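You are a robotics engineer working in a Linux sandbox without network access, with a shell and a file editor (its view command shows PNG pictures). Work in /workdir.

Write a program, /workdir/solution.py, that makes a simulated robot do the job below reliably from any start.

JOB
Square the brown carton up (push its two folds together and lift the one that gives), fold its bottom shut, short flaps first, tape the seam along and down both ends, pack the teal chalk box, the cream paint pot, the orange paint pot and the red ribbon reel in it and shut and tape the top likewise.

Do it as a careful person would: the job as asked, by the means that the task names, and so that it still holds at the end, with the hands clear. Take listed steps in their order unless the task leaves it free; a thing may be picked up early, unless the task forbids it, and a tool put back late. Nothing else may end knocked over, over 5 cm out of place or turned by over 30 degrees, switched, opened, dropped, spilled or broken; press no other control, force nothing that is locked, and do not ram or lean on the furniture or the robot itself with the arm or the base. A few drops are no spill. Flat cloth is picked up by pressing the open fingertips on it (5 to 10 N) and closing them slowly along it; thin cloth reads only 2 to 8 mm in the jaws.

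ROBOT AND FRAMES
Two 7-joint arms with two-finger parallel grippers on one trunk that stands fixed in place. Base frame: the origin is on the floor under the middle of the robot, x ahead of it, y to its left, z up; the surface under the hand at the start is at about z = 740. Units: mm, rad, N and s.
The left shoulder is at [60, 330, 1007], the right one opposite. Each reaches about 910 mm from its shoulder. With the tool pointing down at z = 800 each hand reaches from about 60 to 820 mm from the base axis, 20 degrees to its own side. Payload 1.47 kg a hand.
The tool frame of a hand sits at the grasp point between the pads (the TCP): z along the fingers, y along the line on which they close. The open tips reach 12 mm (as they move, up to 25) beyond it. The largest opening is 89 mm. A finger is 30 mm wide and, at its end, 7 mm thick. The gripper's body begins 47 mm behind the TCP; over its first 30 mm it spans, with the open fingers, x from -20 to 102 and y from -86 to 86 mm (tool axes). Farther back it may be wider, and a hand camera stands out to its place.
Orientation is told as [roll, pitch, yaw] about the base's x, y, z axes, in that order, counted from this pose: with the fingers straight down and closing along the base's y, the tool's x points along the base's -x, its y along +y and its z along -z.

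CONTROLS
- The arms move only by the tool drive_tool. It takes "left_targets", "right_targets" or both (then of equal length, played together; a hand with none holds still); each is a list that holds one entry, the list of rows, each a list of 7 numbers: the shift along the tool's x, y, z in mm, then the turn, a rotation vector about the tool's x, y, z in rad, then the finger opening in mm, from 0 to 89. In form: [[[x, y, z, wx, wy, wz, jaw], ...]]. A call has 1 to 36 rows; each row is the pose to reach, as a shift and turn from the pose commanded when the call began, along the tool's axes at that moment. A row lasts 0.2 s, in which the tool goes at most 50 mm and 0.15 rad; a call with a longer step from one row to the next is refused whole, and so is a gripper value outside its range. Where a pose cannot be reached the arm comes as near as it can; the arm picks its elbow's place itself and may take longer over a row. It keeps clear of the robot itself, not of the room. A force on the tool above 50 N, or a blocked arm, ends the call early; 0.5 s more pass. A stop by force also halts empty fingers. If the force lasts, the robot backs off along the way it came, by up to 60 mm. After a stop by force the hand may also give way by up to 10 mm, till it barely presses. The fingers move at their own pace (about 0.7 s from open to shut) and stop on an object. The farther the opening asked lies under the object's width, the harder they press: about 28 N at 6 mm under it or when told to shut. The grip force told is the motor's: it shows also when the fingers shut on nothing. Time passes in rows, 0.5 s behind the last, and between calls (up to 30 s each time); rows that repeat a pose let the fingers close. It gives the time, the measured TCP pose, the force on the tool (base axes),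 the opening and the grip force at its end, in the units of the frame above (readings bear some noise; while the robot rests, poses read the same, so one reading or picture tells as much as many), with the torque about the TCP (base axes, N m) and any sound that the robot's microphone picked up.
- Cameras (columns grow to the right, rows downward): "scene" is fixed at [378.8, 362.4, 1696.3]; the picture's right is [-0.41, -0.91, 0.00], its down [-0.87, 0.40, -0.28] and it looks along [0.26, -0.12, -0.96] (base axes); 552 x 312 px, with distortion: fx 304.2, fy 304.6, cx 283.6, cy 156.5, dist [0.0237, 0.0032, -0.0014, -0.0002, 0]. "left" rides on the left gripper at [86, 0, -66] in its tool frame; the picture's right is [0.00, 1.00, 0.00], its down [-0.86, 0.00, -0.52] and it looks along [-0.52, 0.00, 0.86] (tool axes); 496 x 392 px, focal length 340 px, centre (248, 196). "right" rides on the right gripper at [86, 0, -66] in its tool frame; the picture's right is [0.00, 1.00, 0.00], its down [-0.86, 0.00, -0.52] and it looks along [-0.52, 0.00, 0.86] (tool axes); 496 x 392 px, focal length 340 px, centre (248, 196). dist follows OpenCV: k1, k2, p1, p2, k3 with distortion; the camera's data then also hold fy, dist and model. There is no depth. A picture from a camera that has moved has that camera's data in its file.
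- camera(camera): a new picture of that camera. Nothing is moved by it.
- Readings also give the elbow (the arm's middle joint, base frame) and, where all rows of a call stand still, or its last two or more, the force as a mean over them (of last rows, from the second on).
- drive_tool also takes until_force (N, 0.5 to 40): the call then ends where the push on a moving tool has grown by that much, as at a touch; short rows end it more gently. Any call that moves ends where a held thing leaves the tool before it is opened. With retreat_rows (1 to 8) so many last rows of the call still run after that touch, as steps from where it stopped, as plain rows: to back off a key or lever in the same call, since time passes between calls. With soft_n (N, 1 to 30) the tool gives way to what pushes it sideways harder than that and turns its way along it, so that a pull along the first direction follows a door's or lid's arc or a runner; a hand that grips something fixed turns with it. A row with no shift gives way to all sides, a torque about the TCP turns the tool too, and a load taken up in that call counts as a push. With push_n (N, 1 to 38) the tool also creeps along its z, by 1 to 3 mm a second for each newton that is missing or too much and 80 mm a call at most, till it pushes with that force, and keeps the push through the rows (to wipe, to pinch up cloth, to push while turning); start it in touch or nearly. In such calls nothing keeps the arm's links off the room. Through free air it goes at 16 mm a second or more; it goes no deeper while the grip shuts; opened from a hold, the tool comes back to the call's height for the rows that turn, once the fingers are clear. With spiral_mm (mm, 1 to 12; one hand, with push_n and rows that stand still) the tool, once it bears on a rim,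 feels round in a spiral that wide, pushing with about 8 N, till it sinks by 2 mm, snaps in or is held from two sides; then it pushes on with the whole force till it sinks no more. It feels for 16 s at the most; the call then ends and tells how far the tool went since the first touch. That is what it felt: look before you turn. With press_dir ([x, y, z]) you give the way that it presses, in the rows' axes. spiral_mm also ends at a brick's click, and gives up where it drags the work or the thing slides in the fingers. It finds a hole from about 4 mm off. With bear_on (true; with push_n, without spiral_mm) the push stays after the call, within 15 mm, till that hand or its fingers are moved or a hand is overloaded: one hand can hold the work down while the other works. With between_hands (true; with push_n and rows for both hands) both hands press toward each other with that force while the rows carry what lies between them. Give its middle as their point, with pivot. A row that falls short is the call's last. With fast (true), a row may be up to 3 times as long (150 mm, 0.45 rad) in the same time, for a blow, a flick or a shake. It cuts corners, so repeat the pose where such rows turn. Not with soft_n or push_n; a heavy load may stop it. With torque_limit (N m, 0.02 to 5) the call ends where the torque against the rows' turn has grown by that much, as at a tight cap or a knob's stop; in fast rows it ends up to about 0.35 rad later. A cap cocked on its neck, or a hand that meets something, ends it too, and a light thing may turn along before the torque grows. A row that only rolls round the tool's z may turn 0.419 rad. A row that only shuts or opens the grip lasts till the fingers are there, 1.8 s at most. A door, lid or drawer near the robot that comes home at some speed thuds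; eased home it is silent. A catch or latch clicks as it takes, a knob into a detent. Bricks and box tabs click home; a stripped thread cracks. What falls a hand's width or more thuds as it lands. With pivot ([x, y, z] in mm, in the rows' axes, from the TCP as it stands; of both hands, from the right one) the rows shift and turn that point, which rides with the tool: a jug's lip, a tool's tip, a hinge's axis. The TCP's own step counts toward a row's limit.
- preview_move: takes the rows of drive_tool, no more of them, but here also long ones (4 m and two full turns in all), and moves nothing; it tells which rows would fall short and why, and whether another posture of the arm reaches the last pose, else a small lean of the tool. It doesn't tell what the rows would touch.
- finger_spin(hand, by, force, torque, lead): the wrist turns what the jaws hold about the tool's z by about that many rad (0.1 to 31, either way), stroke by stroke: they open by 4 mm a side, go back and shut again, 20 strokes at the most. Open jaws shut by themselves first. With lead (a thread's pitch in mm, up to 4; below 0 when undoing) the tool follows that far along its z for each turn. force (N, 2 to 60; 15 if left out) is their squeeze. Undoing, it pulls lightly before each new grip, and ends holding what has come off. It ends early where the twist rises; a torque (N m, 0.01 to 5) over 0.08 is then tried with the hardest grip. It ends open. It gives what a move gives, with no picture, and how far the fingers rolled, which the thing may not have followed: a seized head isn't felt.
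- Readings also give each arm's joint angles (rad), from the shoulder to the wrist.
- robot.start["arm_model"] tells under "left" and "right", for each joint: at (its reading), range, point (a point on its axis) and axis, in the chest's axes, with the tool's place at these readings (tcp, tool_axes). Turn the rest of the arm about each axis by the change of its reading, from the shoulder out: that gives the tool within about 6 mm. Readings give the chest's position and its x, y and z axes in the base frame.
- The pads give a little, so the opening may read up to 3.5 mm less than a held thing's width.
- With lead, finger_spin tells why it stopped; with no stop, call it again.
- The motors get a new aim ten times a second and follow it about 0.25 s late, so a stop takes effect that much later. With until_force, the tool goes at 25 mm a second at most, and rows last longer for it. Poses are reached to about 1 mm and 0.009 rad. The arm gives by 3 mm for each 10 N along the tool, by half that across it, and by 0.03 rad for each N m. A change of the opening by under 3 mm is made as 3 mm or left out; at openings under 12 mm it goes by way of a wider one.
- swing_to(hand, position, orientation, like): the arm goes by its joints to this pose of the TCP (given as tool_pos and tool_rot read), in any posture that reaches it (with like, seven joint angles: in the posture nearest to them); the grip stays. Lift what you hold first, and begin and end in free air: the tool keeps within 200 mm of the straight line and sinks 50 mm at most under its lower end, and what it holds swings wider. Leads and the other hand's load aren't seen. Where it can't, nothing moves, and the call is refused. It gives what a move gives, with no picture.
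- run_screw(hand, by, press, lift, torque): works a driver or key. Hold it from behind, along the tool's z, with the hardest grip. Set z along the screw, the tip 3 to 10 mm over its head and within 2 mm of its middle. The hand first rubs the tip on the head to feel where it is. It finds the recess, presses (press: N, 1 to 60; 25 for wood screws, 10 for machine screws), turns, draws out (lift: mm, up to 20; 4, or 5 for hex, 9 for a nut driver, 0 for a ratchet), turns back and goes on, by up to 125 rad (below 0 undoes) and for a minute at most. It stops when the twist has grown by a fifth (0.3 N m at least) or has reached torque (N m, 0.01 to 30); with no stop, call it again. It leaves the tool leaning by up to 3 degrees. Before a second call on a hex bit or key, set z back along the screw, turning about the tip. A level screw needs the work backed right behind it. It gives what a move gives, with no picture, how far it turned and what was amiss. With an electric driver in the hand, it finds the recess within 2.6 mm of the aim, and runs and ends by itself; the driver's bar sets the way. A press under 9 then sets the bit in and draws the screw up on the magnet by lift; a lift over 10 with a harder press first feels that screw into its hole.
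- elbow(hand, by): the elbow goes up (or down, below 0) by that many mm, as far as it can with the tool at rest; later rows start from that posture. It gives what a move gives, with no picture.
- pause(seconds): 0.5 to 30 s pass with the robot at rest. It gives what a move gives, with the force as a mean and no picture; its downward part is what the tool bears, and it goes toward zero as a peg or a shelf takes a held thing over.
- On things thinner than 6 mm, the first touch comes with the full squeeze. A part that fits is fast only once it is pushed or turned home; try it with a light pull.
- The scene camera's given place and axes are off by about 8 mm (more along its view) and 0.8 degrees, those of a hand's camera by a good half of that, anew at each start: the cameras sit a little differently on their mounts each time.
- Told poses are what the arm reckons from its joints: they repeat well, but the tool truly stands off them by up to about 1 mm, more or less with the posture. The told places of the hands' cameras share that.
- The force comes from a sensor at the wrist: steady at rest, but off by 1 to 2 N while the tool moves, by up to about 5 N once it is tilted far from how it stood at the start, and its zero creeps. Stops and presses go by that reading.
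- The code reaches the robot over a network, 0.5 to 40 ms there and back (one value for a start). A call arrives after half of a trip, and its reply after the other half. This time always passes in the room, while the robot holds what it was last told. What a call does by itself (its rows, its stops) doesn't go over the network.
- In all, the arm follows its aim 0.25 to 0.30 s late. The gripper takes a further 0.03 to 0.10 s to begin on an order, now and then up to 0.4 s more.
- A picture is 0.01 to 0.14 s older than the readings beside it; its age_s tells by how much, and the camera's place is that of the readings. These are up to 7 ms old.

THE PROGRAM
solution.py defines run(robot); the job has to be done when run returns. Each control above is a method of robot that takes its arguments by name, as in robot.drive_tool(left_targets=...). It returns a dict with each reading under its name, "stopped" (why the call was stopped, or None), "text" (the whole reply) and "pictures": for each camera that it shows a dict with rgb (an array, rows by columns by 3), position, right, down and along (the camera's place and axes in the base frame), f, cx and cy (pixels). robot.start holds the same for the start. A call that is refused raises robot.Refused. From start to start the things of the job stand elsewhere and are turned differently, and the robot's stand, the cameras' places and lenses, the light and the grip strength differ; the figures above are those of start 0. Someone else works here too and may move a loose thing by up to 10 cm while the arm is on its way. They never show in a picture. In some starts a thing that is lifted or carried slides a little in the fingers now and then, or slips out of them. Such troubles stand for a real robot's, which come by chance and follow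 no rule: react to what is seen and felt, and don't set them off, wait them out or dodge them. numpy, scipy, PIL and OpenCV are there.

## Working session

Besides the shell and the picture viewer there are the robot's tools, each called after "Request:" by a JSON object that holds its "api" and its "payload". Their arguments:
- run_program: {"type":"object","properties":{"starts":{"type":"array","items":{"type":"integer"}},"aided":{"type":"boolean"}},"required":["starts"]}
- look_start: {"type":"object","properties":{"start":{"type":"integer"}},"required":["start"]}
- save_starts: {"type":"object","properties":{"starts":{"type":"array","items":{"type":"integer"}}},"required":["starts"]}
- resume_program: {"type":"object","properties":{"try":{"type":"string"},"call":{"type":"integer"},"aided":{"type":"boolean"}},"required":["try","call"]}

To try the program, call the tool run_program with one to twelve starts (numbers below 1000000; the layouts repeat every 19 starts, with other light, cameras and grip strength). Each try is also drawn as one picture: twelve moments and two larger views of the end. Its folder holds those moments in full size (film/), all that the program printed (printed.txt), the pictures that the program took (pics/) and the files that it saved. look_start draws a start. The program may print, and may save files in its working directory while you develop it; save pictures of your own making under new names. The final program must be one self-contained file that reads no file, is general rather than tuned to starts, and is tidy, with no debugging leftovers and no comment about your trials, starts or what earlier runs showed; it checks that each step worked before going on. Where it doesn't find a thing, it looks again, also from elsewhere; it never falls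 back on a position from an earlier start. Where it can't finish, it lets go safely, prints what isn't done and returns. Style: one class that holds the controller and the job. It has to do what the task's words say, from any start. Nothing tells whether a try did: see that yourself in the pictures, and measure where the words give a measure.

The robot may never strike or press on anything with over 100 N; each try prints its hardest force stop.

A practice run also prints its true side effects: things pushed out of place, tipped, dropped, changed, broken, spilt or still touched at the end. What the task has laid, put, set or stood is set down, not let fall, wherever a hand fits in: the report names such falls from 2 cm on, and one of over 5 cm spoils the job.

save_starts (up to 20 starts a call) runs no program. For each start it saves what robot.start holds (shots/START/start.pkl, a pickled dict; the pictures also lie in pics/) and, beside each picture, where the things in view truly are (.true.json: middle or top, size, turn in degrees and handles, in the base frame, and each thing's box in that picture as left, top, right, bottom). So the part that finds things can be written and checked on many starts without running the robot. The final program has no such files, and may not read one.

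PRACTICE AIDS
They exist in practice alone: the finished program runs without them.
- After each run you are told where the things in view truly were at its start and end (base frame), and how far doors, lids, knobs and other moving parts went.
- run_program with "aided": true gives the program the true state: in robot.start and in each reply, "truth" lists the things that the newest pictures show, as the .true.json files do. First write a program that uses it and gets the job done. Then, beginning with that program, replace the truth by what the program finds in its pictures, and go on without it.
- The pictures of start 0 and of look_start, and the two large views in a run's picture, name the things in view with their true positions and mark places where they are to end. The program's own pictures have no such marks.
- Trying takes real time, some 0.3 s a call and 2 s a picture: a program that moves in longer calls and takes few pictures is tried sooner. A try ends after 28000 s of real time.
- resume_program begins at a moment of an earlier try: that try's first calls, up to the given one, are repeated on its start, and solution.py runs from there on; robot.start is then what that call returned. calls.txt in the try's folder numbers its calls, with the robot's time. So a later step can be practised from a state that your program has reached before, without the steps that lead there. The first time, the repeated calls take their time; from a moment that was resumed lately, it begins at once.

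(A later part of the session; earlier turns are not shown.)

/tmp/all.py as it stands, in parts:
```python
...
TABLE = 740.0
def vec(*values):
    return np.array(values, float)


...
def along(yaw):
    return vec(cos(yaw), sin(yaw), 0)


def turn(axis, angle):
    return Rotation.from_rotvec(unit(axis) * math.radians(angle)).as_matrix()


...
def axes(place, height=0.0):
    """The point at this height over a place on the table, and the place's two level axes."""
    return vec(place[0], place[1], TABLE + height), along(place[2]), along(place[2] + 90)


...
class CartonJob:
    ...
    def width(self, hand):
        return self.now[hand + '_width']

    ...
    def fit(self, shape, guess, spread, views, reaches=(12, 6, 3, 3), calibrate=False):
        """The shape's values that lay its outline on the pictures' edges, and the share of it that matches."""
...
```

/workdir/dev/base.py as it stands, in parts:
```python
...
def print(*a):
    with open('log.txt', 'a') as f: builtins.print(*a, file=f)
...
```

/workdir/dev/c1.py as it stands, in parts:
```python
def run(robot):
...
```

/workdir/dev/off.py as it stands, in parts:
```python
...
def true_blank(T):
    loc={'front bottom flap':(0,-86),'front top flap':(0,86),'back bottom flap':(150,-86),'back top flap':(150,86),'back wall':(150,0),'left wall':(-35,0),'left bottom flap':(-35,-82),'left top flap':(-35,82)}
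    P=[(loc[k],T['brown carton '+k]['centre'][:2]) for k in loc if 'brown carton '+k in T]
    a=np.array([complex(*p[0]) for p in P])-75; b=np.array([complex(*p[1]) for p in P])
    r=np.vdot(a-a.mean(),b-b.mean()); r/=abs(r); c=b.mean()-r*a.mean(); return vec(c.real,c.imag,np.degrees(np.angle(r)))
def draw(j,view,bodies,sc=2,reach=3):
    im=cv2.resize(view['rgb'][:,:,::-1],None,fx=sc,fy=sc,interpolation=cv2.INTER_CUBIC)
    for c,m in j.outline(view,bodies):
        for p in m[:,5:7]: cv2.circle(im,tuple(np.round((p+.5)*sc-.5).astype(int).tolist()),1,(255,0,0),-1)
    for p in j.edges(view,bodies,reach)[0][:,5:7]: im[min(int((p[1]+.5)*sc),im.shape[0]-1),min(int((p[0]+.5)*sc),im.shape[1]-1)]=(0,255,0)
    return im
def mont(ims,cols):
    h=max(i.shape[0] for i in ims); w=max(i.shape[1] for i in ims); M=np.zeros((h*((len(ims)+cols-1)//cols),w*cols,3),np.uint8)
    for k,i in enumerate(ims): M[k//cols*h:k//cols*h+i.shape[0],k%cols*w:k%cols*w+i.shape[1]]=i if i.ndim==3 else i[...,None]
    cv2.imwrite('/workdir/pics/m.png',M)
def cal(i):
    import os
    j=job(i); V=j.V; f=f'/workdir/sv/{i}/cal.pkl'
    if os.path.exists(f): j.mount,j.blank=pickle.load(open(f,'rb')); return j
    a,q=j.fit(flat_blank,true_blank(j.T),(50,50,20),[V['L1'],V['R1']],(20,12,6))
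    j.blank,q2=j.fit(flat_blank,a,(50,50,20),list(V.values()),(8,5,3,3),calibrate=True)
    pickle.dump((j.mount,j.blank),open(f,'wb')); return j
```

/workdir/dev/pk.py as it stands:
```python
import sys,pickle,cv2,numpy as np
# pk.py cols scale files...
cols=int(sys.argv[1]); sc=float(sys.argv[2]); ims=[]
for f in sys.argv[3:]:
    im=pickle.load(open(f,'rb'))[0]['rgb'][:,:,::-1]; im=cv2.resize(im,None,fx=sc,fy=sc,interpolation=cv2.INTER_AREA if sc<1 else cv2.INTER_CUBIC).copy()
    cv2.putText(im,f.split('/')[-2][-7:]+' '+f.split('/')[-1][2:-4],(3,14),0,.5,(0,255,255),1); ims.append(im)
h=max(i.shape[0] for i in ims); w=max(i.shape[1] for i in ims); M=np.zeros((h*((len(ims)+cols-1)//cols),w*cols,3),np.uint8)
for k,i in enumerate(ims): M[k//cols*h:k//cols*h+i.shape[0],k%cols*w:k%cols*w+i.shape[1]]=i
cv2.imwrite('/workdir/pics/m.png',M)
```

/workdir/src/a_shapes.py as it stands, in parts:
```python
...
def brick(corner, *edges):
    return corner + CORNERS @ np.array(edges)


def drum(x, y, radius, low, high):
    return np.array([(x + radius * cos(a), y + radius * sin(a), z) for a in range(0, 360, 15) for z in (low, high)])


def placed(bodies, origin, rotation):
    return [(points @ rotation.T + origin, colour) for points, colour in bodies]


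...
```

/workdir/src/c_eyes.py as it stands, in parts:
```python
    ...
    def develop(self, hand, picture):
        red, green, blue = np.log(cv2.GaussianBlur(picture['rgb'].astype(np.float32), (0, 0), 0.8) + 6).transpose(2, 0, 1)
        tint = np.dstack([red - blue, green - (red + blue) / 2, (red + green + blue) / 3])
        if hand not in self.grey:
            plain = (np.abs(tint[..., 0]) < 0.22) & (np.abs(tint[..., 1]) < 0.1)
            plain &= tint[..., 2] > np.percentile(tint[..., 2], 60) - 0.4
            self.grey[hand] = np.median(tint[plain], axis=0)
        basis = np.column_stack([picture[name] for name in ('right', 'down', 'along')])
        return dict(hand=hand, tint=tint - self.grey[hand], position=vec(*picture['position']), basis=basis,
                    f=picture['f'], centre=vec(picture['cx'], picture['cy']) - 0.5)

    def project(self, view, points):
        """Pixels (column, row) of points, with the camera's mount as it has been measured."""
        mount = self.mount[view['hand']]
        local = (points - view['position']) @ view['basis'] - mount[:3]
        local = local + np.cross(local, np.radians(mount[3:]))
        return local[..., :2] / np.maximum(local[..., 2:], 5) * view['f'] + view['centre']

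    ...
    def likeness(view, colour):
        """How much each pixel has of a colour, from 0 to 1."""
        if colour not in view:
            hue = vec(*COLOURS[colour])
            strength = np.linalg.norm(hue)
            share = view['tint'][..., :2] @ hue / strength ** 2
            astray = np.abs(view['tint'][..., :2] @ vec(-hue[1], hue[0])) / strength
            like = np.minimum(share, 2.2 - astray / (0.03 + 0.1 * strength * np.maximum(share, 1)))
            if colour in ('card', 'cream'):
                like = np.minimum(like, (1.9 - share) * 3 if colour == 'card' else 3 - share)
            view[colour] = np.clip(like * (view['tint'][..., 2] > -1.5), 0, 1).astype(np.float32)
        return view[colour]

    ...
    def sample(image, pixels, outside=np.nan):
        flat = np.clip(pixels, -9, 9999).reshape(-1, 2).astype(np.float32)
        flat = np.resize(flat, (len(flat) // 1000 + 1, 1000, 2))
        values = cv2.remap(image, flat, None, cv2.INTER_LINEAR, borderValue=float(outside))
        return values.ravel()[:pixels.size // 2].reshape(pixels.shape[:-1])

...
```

View /workdir/pics/m.png

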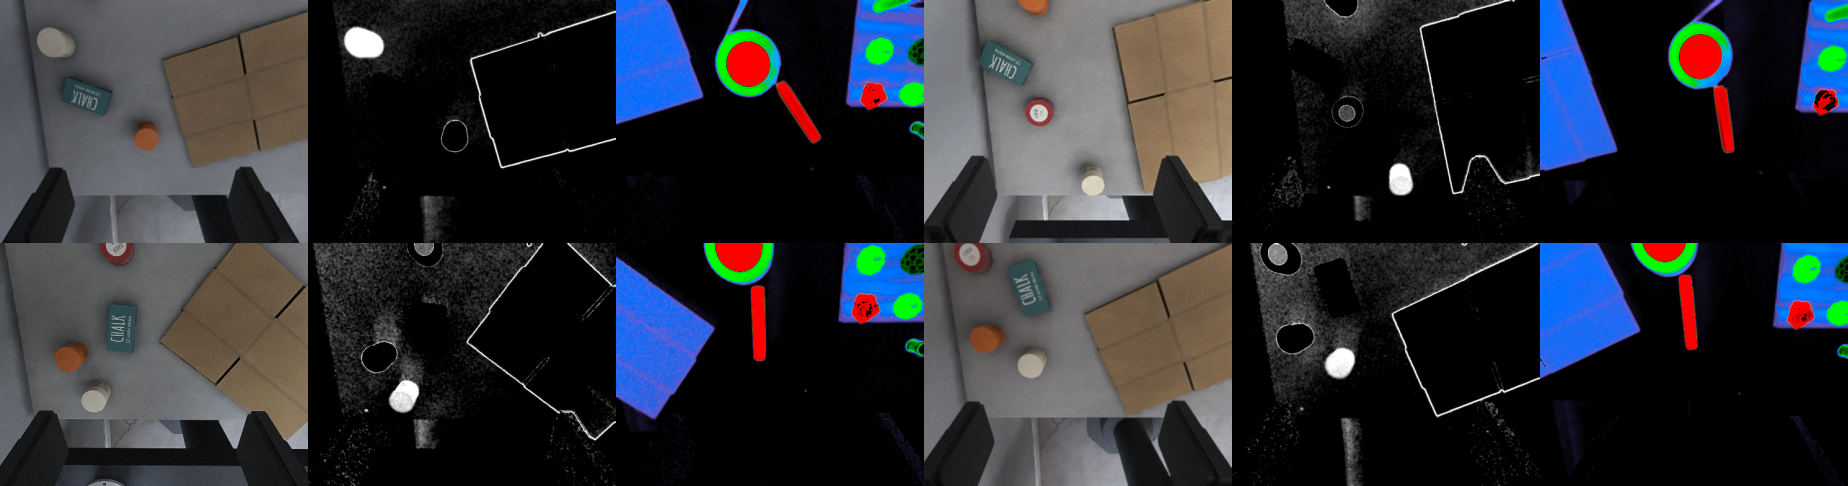

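```bash
cd /workdir; cat > dev/t4.py <<'E'
from off import *
def G(v):
    x,y,yaw,rr,z0,z1,hr,hz,h0,h1,hy,hw,hz0,hz1=v
    b=[(drum(35,7,rr,z0,z1),'orange'),(drum(35,7,hr,hz-.5,hz),'red'),(brick(vec(h0,hy-hw/2,hz0),X*(h1-h0),Y*hw,Z*(hz1-hz0)),'red')]
    return placed(b,vec(x,y,769),turn(Z,yaw))
A=[]
for i in range(19):
    j=cal(i); V=j.V; t=j.T['red tape gun']; e=j.blank-true_blank(j.T)
    g=[t['centre'][0]+e[0],t['centre'][1]+e[1],t['yaw'],55,-24,24,38,26,-153,-25,-17,22,-13,13]
    a,q=j.fit(G,g,[3,3,.3]+[5]*11,[V['R2'],V['R3'],V['L1']],(8,5,3,3)); a[:3]-=g[:3]; A.append(a)
    if i==0: a0=a.copy(); a0[:3]+=g[:3]; mont([draw(j,V[n],G(a0),2) for n in ('R2','R3')],2)
print(np.median(A,0),np.std(A,0),sep='\n')
E
cd dev; python3 t4.py; ls ../runs/025_start1 ../runs/041*
```

```text
[   0.7    3.3    0.1   53.3  -22.3   24.5   36.1   24.9 -152.6  -24.7  -19.7   21.4  -13.3   13.2]
[1.1 1.2 0.2 0.4 1.3 1.6 0.3 1.3 0.7 1.4 1.1 0.8 0.9 1.1]
../runs/025_start1:
calls.txt
film
film.png
log.txt
pics
printed.txt
solution.py
v_0.pkl
v_0.png
v_b.pkl
v_b.png
v_l.pkl
v_l.png
v_r.pkl
v_r.png
v_r0.pkl
v_r0.png
v_r1.pkl
v_r1.png
v_r2.pkl
v_r2.png

../runs/041_start1:
calls.txt
film
film.png
log.txt
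pics
printed.txt
solution.py
v_0.pkl
v_0.png
v_r.pkl
v_r.png
```

View /workdir/pics/m.png

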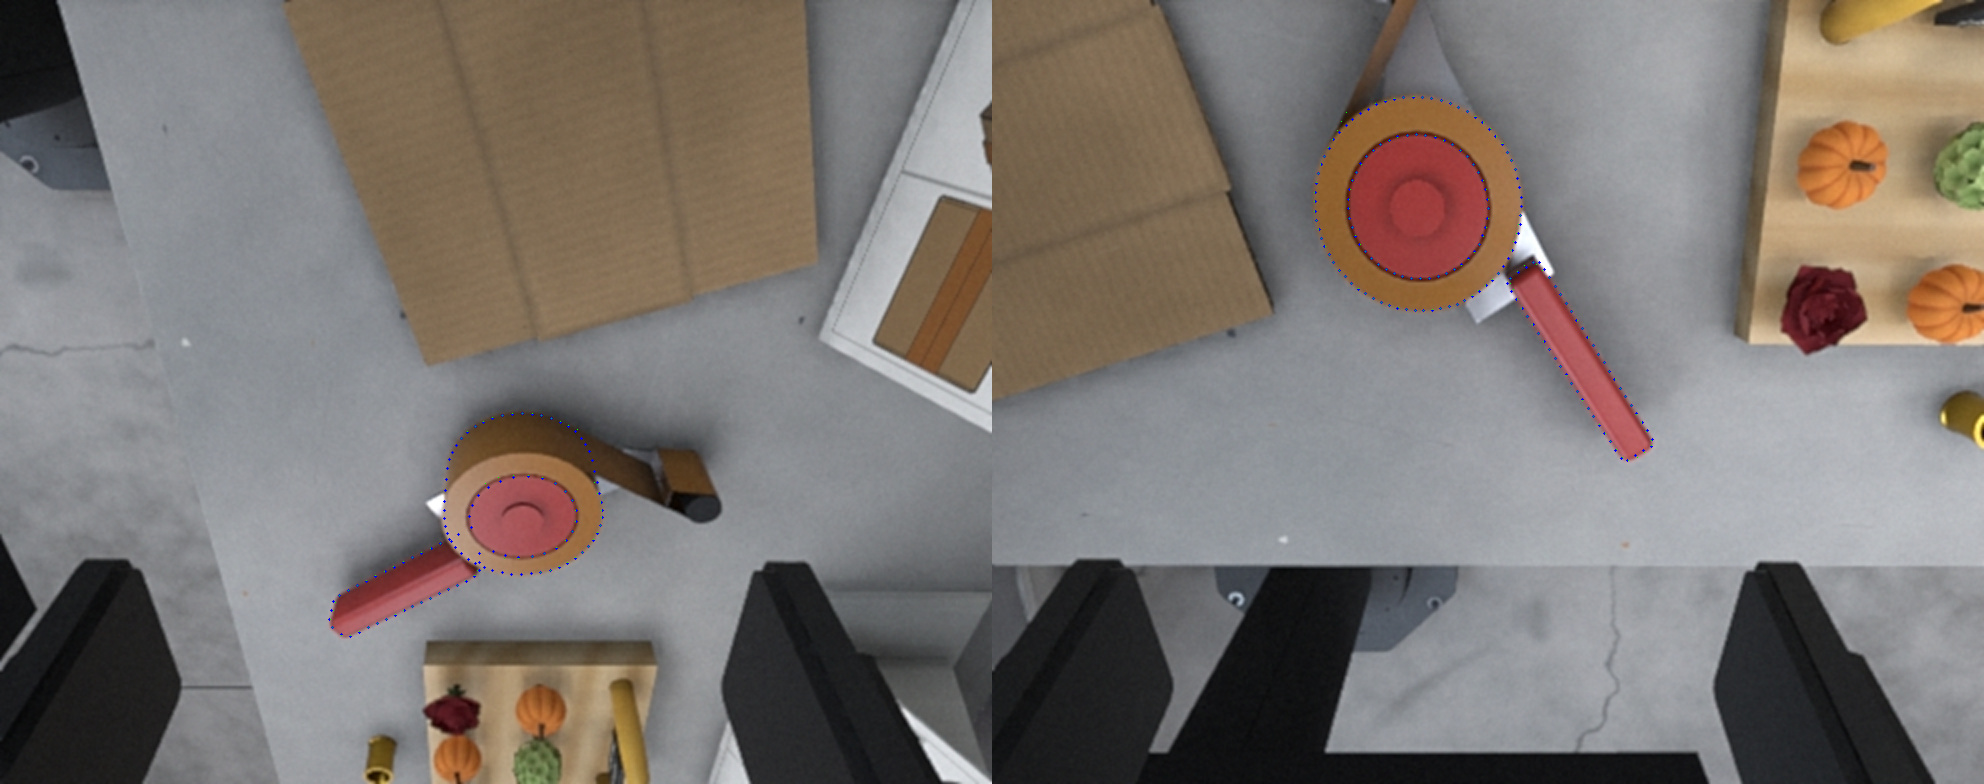

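```bash
cd /workdir; python3 dev/pk.py 4 0.9 runs/025_start1/v_{r0,r1,r2,r}.pkl; cat runs/025_start1/log.txt | cut -c1-220 | head -30
```

```text
#6 down  r[ 396 -330  770] F[-0.5 -0.3 -0.1] T[0.05, -0.06, 0.02] w45.2 f0 lF [ 0.2 -0.5 -0.2] ([455.0, -306.0, 769.0], 7.0, 0, [[364.0, -334.0, 769.0]])
[1.18, -0.06, -1.24, 2.99, -0.06, -0.17, -0.13]
#7 grip  r[ 395 -330  770] F[ 0.6 -0.8  0.4] T[0.13, 0.01, -0.02] w22.0 f6 lF [ 0.2 -0.4  0. ] ([454.0, -306.0, 769.0], 7.0, 0, [[363.0, -334.0, 769.0]])
gamma 20.0 PG [-61.6 -17.3   1.2]
#8 5  r[ 399 -330  788] F[ 0.4 -0.1 -2.8] T[-0.12, 0.19, 0.0] w22.0 f6 lF [ 0.2 -0.4 -0.2] ([459.0, -305.0, 782.0], 7.0, 5, [[369.0, -334.0, 790.0]])
gamma 24.6 PG [-62.8 -17.6   0.8]
#9 10  r[ 404 -330  807] F[-0.5 -0.1 -2.7] T[-0.1, 0.06, -0.01] w22.0 f6 lF [ 0.2 -0.5 -0.2] ([464.0, -305.0, 795.0], 7.0, 11, [[376.0, -334.0, 812.0]])
gamma 30.7 PG [-64.1 -16.9   0. ]
#10 20  r[ 418 -328  841] F[-0.2 -0.2 -2.4] T[-0.1, 0.09, 0.02] w22.0 f6 lF [ 0.3 -0.5 -0.3] ([479.0, -302.0, 819.0], 7.0, 21, [[394.0, -331.0, 853.0]])
gamma 41.3 PG [-66.6 -17.5  -2.4]
#11 30  r[ 438 -325  872] F[ 0.6 -0.3 -4.2] T[-0.08, 0.34, 0.0] w22.0 f6 lF [ 0.4 -0.4 -0.2] ([498.0, -301.0, 846.0], 7.0, 25, [[416.0, -328.0, 885.0]])
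gamma 44.6 PG [-67.4 -16.9  -2.7]
#12 38  r[ 458 -323  894] F[-0.2 -0.4 -4.2] T[-0.06, 0.31, 0.02] w22.0 f6 lF [ 0.1 -0.5 -0.4] ([518.0, -298.0, 869.0], 7.0, 25, [[436.0, -325.0, 908.0]])
gamma 44.7 PG [-67.3 -17.3  -3.3]
#15 up  r[ 458 -323 1094] F[ 0.1  0.2 -4.6] T[-0.15, 0.33, 0.0] w22.0 f20 lF [ 0.3 -0.2 -0.2] ([518.0, -299.0, 1068.0], 7.0, 25, [[436.0, -326.0, 1108.0]])
gamma 45.0 PG [-67.9 -17.   -3.5]
#20 hold  l[418  82 942] F[-2.1  0.2 11.1] w33 | C[459 -18 864] y-22 t90 bB=90.1 fB=90.1 lB=89.8 lW=89.9 rB=89.8
[[0.26, 0.4, 0.05, 1.16, 0.67, 1.17, 2.15]] [-0.01, -0.55, 0.0, 2.3, 0.05, 1.05, -0.14]
#22 over  r[ 665  -15 1190] F[ 0.3 -0.4 -3.8] T[0.03, 0.09, 0.04] w22.0 f19 lF [-1.2  0.6 10.5] ([675.0, -22.0, 1121.0], 158.0, 90, [[666.0, -19.0, 1216.0]])
[0.17, 0.4, 0.18, 1.17, 0.61, 1.14, 2.17]
gamma 45.1 PG [-67.3 -17.5  -3. ]
```

View /workdir/pics/m.png

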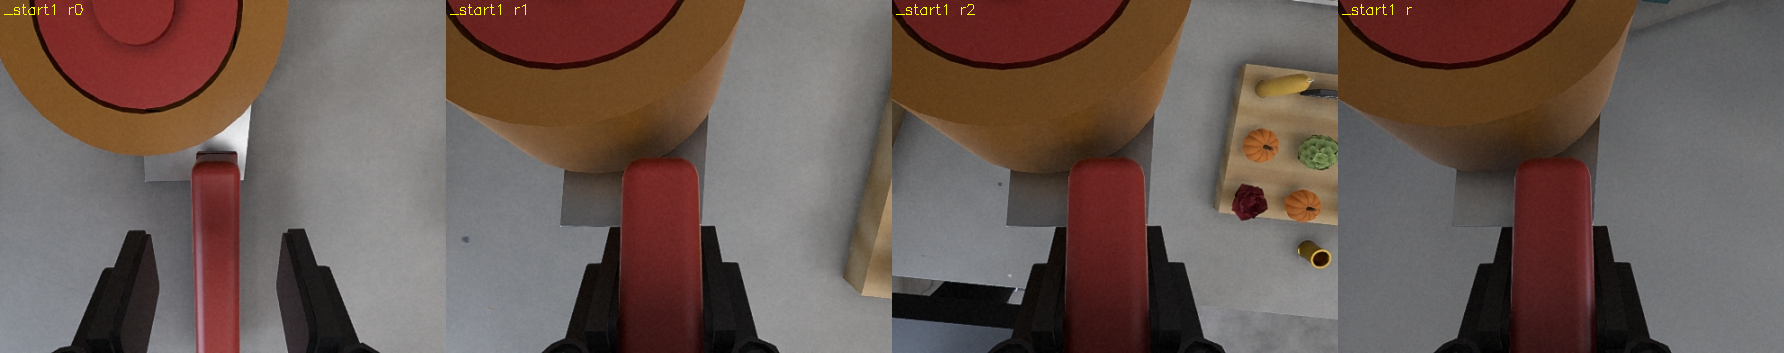

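```bash
cd /workdir; cat >> src/a_shapes.py <<'E'


# The tape gun in its own axes: x from the handle to the roller, z along the roller.
GUN = [(drum(35.7, 10.3, 53.3, -23, 24.5), 'orange'), (drum(35.7, 10.3, 36.1, 24.4, 24.9), 'red'),
       (brick(vec(-152, -27.2, -13.2), X * 128, Y * 21.4, Z * 26.4), 'red')]
GUN_HEIGHT = 29.0
ROLLER = vec(141.5, -51, 0)


def lying_gun(place):
    return placed(GUN, axes(place, GUN_HEIGHT)[0], turn(Z, place[2]))
E
cat > src/c_room.py <<'E'
    def steps_across(self, views, middles, runs, normal):
        """The tints on both sides of lines on the table; each line is middle + run, for every run."""
        points = middles[:, None] + runs
        sides = [np.concatenate([np.dstack([
            self.sample(view['tint'][..., i].copy(), self.project(view, points + normal * side)) for i in range(3)])
            for view in views], axis=1) for side in (-5, 5)]
        usable = (np.abs(sides[0][..., 0]) < 0.1) & (sides[0][..., 2] > -0.8) & (np.abs(sides[1][..., 0]) < 0.15)
        return sides[1][..., 2] - sides[0][..., 2], usable, sides[1][..., 2]

    @staticmethod
    def first_peak(scores, least):
        """Index of the first peak that comes near the highest, or None."""
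        if scores.max() < least:
            return None
        first = int(np.argmax(scores > 0.6 * scores.max()))
        return first + int(np.argmax(scores[first:first + 6]))

    def table_front(self, views):
        xs = np.arange(560, 120, -2)
        step, usable, _ = self.steps_across(views, np.outer(xs, X) + Z * TABLE, np.outer(range(-300, 420, 8), Y), -X)
        marked = usable & (np.abs(step) > 0.08)
        peak = self.first_peak(marked.sum(axis=1) / (usable.sum(axis=1) + 40), 0.25)
        return None if peak is None else float(xs[peak])

    def table_side(self, views, front):
        ys = np.arange(340, 760, 2)
        step, usable, beyond = self.steps_across(views, np.outer(ys, Y) + Z * TABLE,
                                                 np.outer(front + np.arange(20, 480, 5), X), Y)
        usable &= beyond > -1.1
        scores = np.where(usable, np.clip(-step, -0.15, 0.15), 0).sum(axis=1) / (usable.sum(axis=1) + 20)
        return float(ys[scores.argmax()]) if scores.max() > 0.02 else None

    def leaflet_foot(self, views, front, y):
        """The leaflet's lower edge as (x at this y, yaw)."""
        xs, yaws, scores = front + np.arange(330, 600, 3), range(-18, 19, 2), []
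        for yaw in yaws:
            step, usable, _ = self.steps_across(views, np.outer(xs, X) + vec(0, y, TABLE),
                                                np.outer(range(-200, 201, 8), along(yaw + 90)), along(yaw))
            scores.append((usable & (step > 0.1)).sum(axis=1) / (usable.sum(axis=1) + 25))
        peak = self.first_peak(np.max(scores, axis=0), 0.3)
        return None if peak is None else (float(xs[peak]), yaws[int(np.argmax(np.array(scores)[:, peak]))])

E
cat > dev/t5.py <<'E'
from off import *
for i in range(19):
    j=cal(i); V=j.V; A=list(V.values()); t0=time.time()
    f=j.table_front(A); w=j.table_side([V['L3']],f); l=j.leaflet_foot(A,f,w-480)
    t=j.T.get('carton leaflet'); p=vec(*t['centre'])-along(t['yaw']+90)*96.5
    print(i,f,j.table_front(A[:2]),w,j.table_side(A,f),l,j.leaflet_foot(A[:2],f,w-480),'true',round(p[0]-(w-480-p[1])*math.tan(math.radians(t['yaw']+90))),t['yaw']+90,'dy',round(w-p[1]),'dx',round(p[0]-f),'blank',(j.blank[:2]-[f,w]).round(),'%.1f'%(time.time()-t0))
E
cd dev; python3 t5.py
```

```text
0 386.0 384.0 522.0 528.0 (776.0, 18) (779.0, 18) true 839 -7.0 dy 441 dx 458 blank [ 242. -459.] 0.3
1 238.0 238.0 474.0 476.0 (628.0, -4) (628.0, -4) true 688 5.0 dy 478 dx 450 blank [ 254. -480.] 0.3
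2 288.0 286.0 576.0 576.0 (627.0, -18) (726.0, 12) true 719 12.0 dy 511 dx 438 blank [ 216. -453.] 0.3
3 286.0 286.0 478.0 476.0 (733.0, 0) (733.0, 0) true 728 0.0 dy 453 dx 442 blank [ 221. -416.] 0.4
4 288.0 284.0 476.0 482.0 (747.0, -8) (747.0, -6) true 745 -7.0 dy 446 dx 461 blank [ 163. -493.] 0.3Traceback (most recent call last):
  File "/workdir/dev/t5.py", line 5, in <module>
    t=j.T.get('carton leaflet'); p=vec(*t['centre'])-along(t['yaw']+90)*96.5
                                        ~^^^^^^^^^^
TypeError: 'NoneType' object is not subscriptable
```

```bash
cd /workdir; python3 - <<'E'
s=open('src/c_room.py').read()
s=s.replace("""            step, usable, _ = self.steps_across(views, np.outer(xs, X) + vec(0, y, TABLE),
                                                np.outer(range(-200, 201, 8), along(yaw + 90)), along(yaw))
            scores.append((usable & (step > 0.1)).sum(axis=1) / (usable.sum(axis=1) + 25))
        peak = self.first_peak(np.max(scores, axis=0), 0.3)""","""            step, usable, _ = self.steps_across(views, np.outer(xs, X) + vec(0, y, TABLE),
                                                np.outer(range(-200, 201, 8), along(yaw + 90)), along(yaw))
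            scores.append((usable & (step > 0.2)).sum(axis=1) / (usable.sum(axis=1) + 60))
        print(np.round(np.max(scores, axis=0)*10).astype(int)[::2]) if DBG else 0
        peak = self.first_peak(np.max(scores, axis=0), 0.25)""")
open('src/c_room.py','w').write(s)
s=open('dev/t5.py').read()
s=s.replace("t=j.T.get('carton leaflet');","t=j.T.get('carton leaflet',{'centre':(0,0,0),'yaw':-90});").replace("from off import *","from off import *\nimport off; off.DBG=0")
open('dev/t5.py','w').write(s)
E
cd dev; python3 t5.py
```

```text
0 386.0 384.0 522.0 528.0 (776.0, 18) (839.0, -6) true 839 -7.0 dy 441 dx 458 blank [ 242. -459.] 0.4
1 238.0 238.0 474.0 476.0 (688.0, 6) (688.0, 4) true 688 5.0 dy 478 dx 450 blank [ 254. -480.] 0.4
2 288.0 286.0 576.0 576.0 (723.0, 12) (726.0, 12) true 719 12.0 dy 511 dx 438 blank [ 216. -453.] 0.4
3 286.0 286.0 478.0 476.0 (733.0, 0) (733.0, 0) true 728 0.0 dy 453 dx 442 blank [ 221. -416.] 0.4
4 288.0 284.0 476.0 482.0 (747.0, -8) (747.0, -6) true 745 -7.0 dy 446 dx 461 blank [ 163. -493.] 0.4
5 388.0 384.0 576.0 580.0 (814.0, 12) (814.0, 12) true -96 0 dy 576 dx -484 blank [ 132. -472.] 0.4
6 388.0 384.0 574.0 580.0 (787.0, -2) (787.0, -2) true 787 -2.0 dy 459 dx 400 blank [ 189. -444.] 0.4
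7 436.0 434.0 522.0 528.0 (892.0, 2) (892.0, 2) true -96 0 dy 522 dx -532 blank [ 193. -467.] 0.4
8 384.0 382.0 476.0 480.0 (813.0, -4) (813.0, -2) true 813 -4.0 dy 452 dx 431 blank [ 176. -490.] 0.4
9 338.0 332.0 530.0 530.0 (680.0, 18) (680.0, 18) true 752 8.0 dy 465 dx 412 blank [ 200. -476.] 0.4
10 334.0 334.0 526.0 528.0 (715.0, 0) (715.0, 0) true 712 1.0 dy 456 dx 378 blank [ 137. -474.] 0.4
11 434.0 500.0 528.0 528.0 (878.0, 0) (878.0, 0) true -96 0 dy 528 dx -530 blank [ 200. -453.] 0.4
12 288.0 284.0 478.0 480.0 (720.0, 4) (717.0, 4) true 718 3.0 dy 501 dx 431 blank [ 195. -466.] 0.4
13 234.0 536.0 472.0 476.0 (672.0, 0) (672.0, 2) true 670 0.0 dy 503 dx 436 blank [ 165. -452.] 0.3
14 236.0 234.0 476.0 478.0 (677.0, -2) (677.0, -2) true 673 -1.0 dy 531 dx 437 blank [ 202. -469.] 0.4
15 286.0 286.0 522.0 526.0 (652.0, -18) (754.0, 0) true 752 -1.0 dy 430 dx 467 blank [ 244. -421.] 0.3
16 284.0 350.0 528.0 528.0 (728.0, 0) (728.0, 0) true 728 0.0 dy 453 dx 444 blank [ 201. -454.] 0.4
17 484.0 484.0 472.0 478.0 (862.0, -2) (865.0, -2) true 862 -3.0 dy 478 dx 378 blank [ 136. -451.] 0.3
18 284.0 284.0 580.0 580.0 (737.0, -2) (737.0, -2) true 734 -1.0 dy 474 dx 451 blank [ 231. -468.] 0.3
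```

```bash
cd /workdir; python3 - <<'E'
s=open('src/c_room.py').read()
s=s.replace("        print(np.round(np.max(scores, axis=0)*10).astype(int)[::2]) if DBG else 0\n","")
s=s.replace("np.arange(560, 120, -2)","np.arange(620, 120, -2)")
open('src/c_room.py','w').write(s)
s=open('src/c_eyes.py').read()
s=s.replace("""        basis = np.column_stack([picture[name] for name in ('right', 'down', 'along')])
        return dict(hand=hand, tint=tint - self.grey[hand], position""","""        tint -= self.grey[hand]
        rows, columns = np.indices(tint.shape[:2])
        fingers = (tint[..., 2] < -0.45) & (np.abs(tint[..., :2]).max(axis=2) < 0.25) & (rows > picture['cy'] + 35)
        if self.width(hand) > 80:
            fingers &= np.abs(columns - picture['cx']) > 90
        tint[cv2.dilate(fingers.astype(np.uint8), np.ones((7, 7))) > 0] = np.nan
        basis = np.column_stack([picture[name] for name in ('right', 'down', 'along')])
        return dict(hand=hand, tint=tint, position""")
s=s.replace("view[colour] = np.clip(like * (view['tint'][..., 2] > -1.5), 0, 1).astype(np.float32)","view[colour] = np.nan_to_num(np.clip(like * (view['tint'][..., 2] > -1.7), 0, 1), nan=0.5).astype(np.float32)")
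open('src/c_eyes.py','w').write(s)
E
cd dev; python3 t5.py | cut -c1-90
```

```text
0 382.0 386.0 522.0 528.0 (775.0, 18) (838.0, -6) true 839 -7.0 dy 441 dx 462 blank [ 246.
1 620.0 620.0 472.0 476.0 None None true 688 5.0 dy 476 dx 68 blank [-128. -478.] 0.4
2 288.0 286.0 576.0 576.0 (723.0, 12) (726.0, 12) true 719 12.0 dy 511 dx 438 blank [ 216.
3 286.0 290.0 478.0 476.0 (730.0, 0) (730.0, 0) true 728 0.0 dy 453 dx 442 blank [ 221. -4
4 288.0 290.0 476.0 482.0 (747.0, -8) (747.0, -6) true 745 -7.0 dy 446 dx 461 blank [ 163.
5 388.0 384.0 574.0 580.0 (814.0, 12) (811.0, 12) true -96 0 dy 574 dx -484 blank [ 132. -
6 388.0 384.0 574.0 580.0 (787.0, -2) (787.0, -2) true 787 -2.0 dy 459 dx 400 blank [ 189.
7 436.0 434.0 522.0 528.0 (892.0, 2) (892.0, 2) true -96 0 dy 522 dx -532 blank [ 193. -46
8 382.0 382.0 474.0 480.0 (811.0, -4) (811.0, -4) true 813 -4.0 dy 450 dx 433 blank [ 178.
9 336.0 336.0 530.0 530.0 (681.0, 18) (753.0, 8) true 752 8.0 dy 465 dx 414 blank [ 202. -
10 334.0 334.0 526.0 528.0 (715.0, 0) (715.0, 0) true 712 1.0 dy 456 dx 378 blank [ 137. -
11 434.0 500.0 524.0 528.0 (875.0, 0) (878.0, 0) true -96 0 dy 524 dx -530 blank [ 200. -4
12 284.0 284.0 474.0 480.0 (617.0, -12) (719.0, 4) true 718 3.0 dy 497 dx 435 blank [ 199.
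13 536.0 536.0 472.0 478.0 None None true 670 0.0 dy 503 dx 134 blank [-137. -452.] 0.4
14 242.0 238.0 476.0 478.0 (677.0, -2) (677.0, -2) true 673 -1.0 dy 531 dx 431 blank [ 196
15 286.0 286.0 522.0 526.0 (652.0, -18) (754.0, 0) true 752 -1.0 dy 430 dx 467 blank [ 244
16 620.0 620.0 522.0 530.0 None None true 728 0.0 dy 447 dx 108 blank [-135. -448.] 0.4
17 484.0 484.0 472.0 478.0 (862.0, -2) (865.0, -2) true 862 -3.0 dy 478 dx 378 blank [ 136
18 286.0 290.0 580.0 580.0 (733.0, -2) (733.0, -2) true 734 -1.0 dy 474 dx 449 blank [ 229
```

```bash
cd /workdir; cat > src/c_room.py <<'E'
    def steps_across(self, views, middles, runs, normal):
        """Steps in lightness across lines on the table, and where they lead from bare table to something grey."""
        points = middles[:, None] + runs
        sides = [np.concatenate([np.dstack([
            self.sample(view['tint'][..., i].copy(), self.project(view, points + normal * side)) for i in range(3)])
            for view in views], axis=1) for side in (-18, -5, 5, 18)]
        usable = np.all([np.abs(side[..., 0]) < 0.15 for side in sides], axis=0)
        usable &= (sides[1][..., 2] > -0.8) & (np.abs(sides[0][..., 2] - sides[1][..., 2]) < 0.1)
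        return np.nan_to_num(sides[2][..., 2] - sides[1][..., 2]), usable

    def table_front(self, views, inside):
        """The x of the table's front edge, looked for from a point on the table."""
        xs = np.arange(inside, 100, -2)
        step, usable = self.steps_across(views, np.outer(xs, X) + Z * TABLE, np.outer(range(-300, 420, 8), Y), -X)
        scores = (usable & (np.abs(step) > 0.08)).sum(axis=1) / (usable.sum(axis=1) + 40)
        first = np.argmax(scores > 0.6 * scores.max())
        return float(xs[first + 2]) if scores.max() > 0.25 and first < len(xs) - 2 else None

    def table_side(self, views, front):
        """The y of the dark gap between the table and the wall."""
        ys = np.arange(340, 760, 2)
        step, usable = self.steps_across(views, np.outer(ys, Y) + Z * TABLE,
                                         np.outer(front + np.arange(20, 480, 5), X), Y)
        scores = (np.clip(-step, -0.15, 0.15) * usable).sum(axis=1) / (usable.sum(axis=1) + 20)
        return float(ys[scores.argmax()]) if scores.max() > 0.02 else None

    def leaflet_foot(self, views, front, y):
        """The leaflet's lower edge, as its x at this y and its yaw."""
        xs, best = front + np.arange(330, 600, 3), (0.2, None)
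        for yaw in range(-18, 19, 2):
            step, usable = self.steps_across(views, np.outer(xs, X) + vec(0, y, TABLE),
                                             np.outer(range(-200, 201, 8), along(yaw + 90)), along(yaw))
            scores = (usable & (step > 0.2)).sum(axis=1) / (usable.sum(axis=1) + 60)
            best = max(best, (scores.max(), (float(xs[scores.argmax()]), yaw)), key=lambda pair: pair[0])
        return best[1]

E
sed -i 's/f=j.table_front(A);/f=j.table_front(A,j.blank[0]-60);/; s/j.table_front(A\[:2\])/j.table_front(A[:2],j.blank[0]-60)/' dev/t5.py; cd dev; python3 t5.py | cut -c1-140
```

```text
0 386.3114754461327 386.3114754461327 528.0 528.0 (845.3114754461327, -6) (845.3114754461327, -8) true 840 -7.0 dy 447 dx 458 blank [ 242. -
1 236.21802344749295 236.21802344749295 474.0 476.0 (692.2180234474929, 6) (692.2180234474929, 6) true 688 5.0 dy 478 dx 452 blank [ 256. -4
2 288.3454839784228 288.3454839784228 576.0 576.0 (726.3454839784229, 12) (726.3454839784229, 12) true 719 12.0 dy 511 dx 437 blank [ 216. -
3 286.8830940419956 286.8830940419956 476.0 476.0 (727.8830940419956, 0) (727.8830940419956, 0) true 728 0.0 dy 451 dx 441 blank [ 220. -414
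4 285.1380567905118 285.1380567905118 476.0 482.0 None None true 745 -7.0 dy 446 dx 464 blank [ 166. -493.] 0.7
5 388.43012776660134 386.43012776660134 574.0 578.0 (817.4301277666013, 12) (817.4301277666013, 12) true -96 0 dy 574 dx -485 blank [ 132. -
6 386.65024545859933 386.65024545859933 576.0 580.0 (794.6502454585993, -2) (794.6502454585993, -2) true 787 -2.0 dy 461 dx 401 blank [ 190.
7 436.70155621007495 436.70155621007495 524.0 528.0 (895.701556210075, 2) (895.701556210075, 2) true -96 0 dy 524 dx -533 blank [ 192. -469.
8 384.4859088549075 382.4859088549075 474.0 480.0 (816.4859088549075, -4) (816.4859088549075, -4) true 813 -4.0 dy 450 dx 430 blank [ 176. -
9 336.31131235459566 336.31131235459566 524.0 530.0 (759.3113123545957, 8) (759.3113123545957, 8) true 753 8.0 dy 459 dx 414 blank [ 202. -4
10 336.614111156279 334.614111156279 524.0 528.0 (717.614111156279, 0) (717.614111156279, 2) true 712 1.0 dy 454 dx 375 blank [ 134. -472.] 
11 436.2466955076193 434.2466955076193 524.0 528.0 None None true -96 0 dy 524 dx -533 blank [ 198. -449.] 0.7
12 287.21343768556994 287.21343768556994 474.0 480.0 (725.2134376855699, 4) (725.2134376855699, 4) true 718 3.0 dy 497 dx 431 blank [ 196. -
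13 234.81677167531456 236.81677167531456 472.0 478.0 (675.8167716753146, 0) (675.8167716753146, 0) true 670 0.0 dy 503 dx 435 blank [ 164. -
14 236.42329971227565 238.42329971227565 478.0 476.0 (680.4232997122756, -2) (680.4232997122756, -2) true 673 -1.0 dy 533 dx 436 blank [ 202
15 286.33157242117124 284.33157242117124 522.0 526.0 (757.3315724211712, 0) (757.3315724211712, 0) true 752 -1.0 dy 430 dx 466 blank [ 244. 
16 285.1423758228241 287.1423758228241 526.0 528.0 (732.1423758228241, 0) (732.1423758228241, 0) true 728 0.0 dy 451 dx 442 blank [ 200. -45
17 386.13042329805046 386.13042329805046 472.0 478.0 (866.1304232980505, -4) None true 862 -3.0 dy 478 dx 476 blank [ 234. -451.] 0.7
18 286.82523474242123 286.82523474242123 574.0 580.0 (739.8252347424212, -2) (739.8252347424212, -2) true 734 -1.0 dy 468 dx 448 blank [ 228
```

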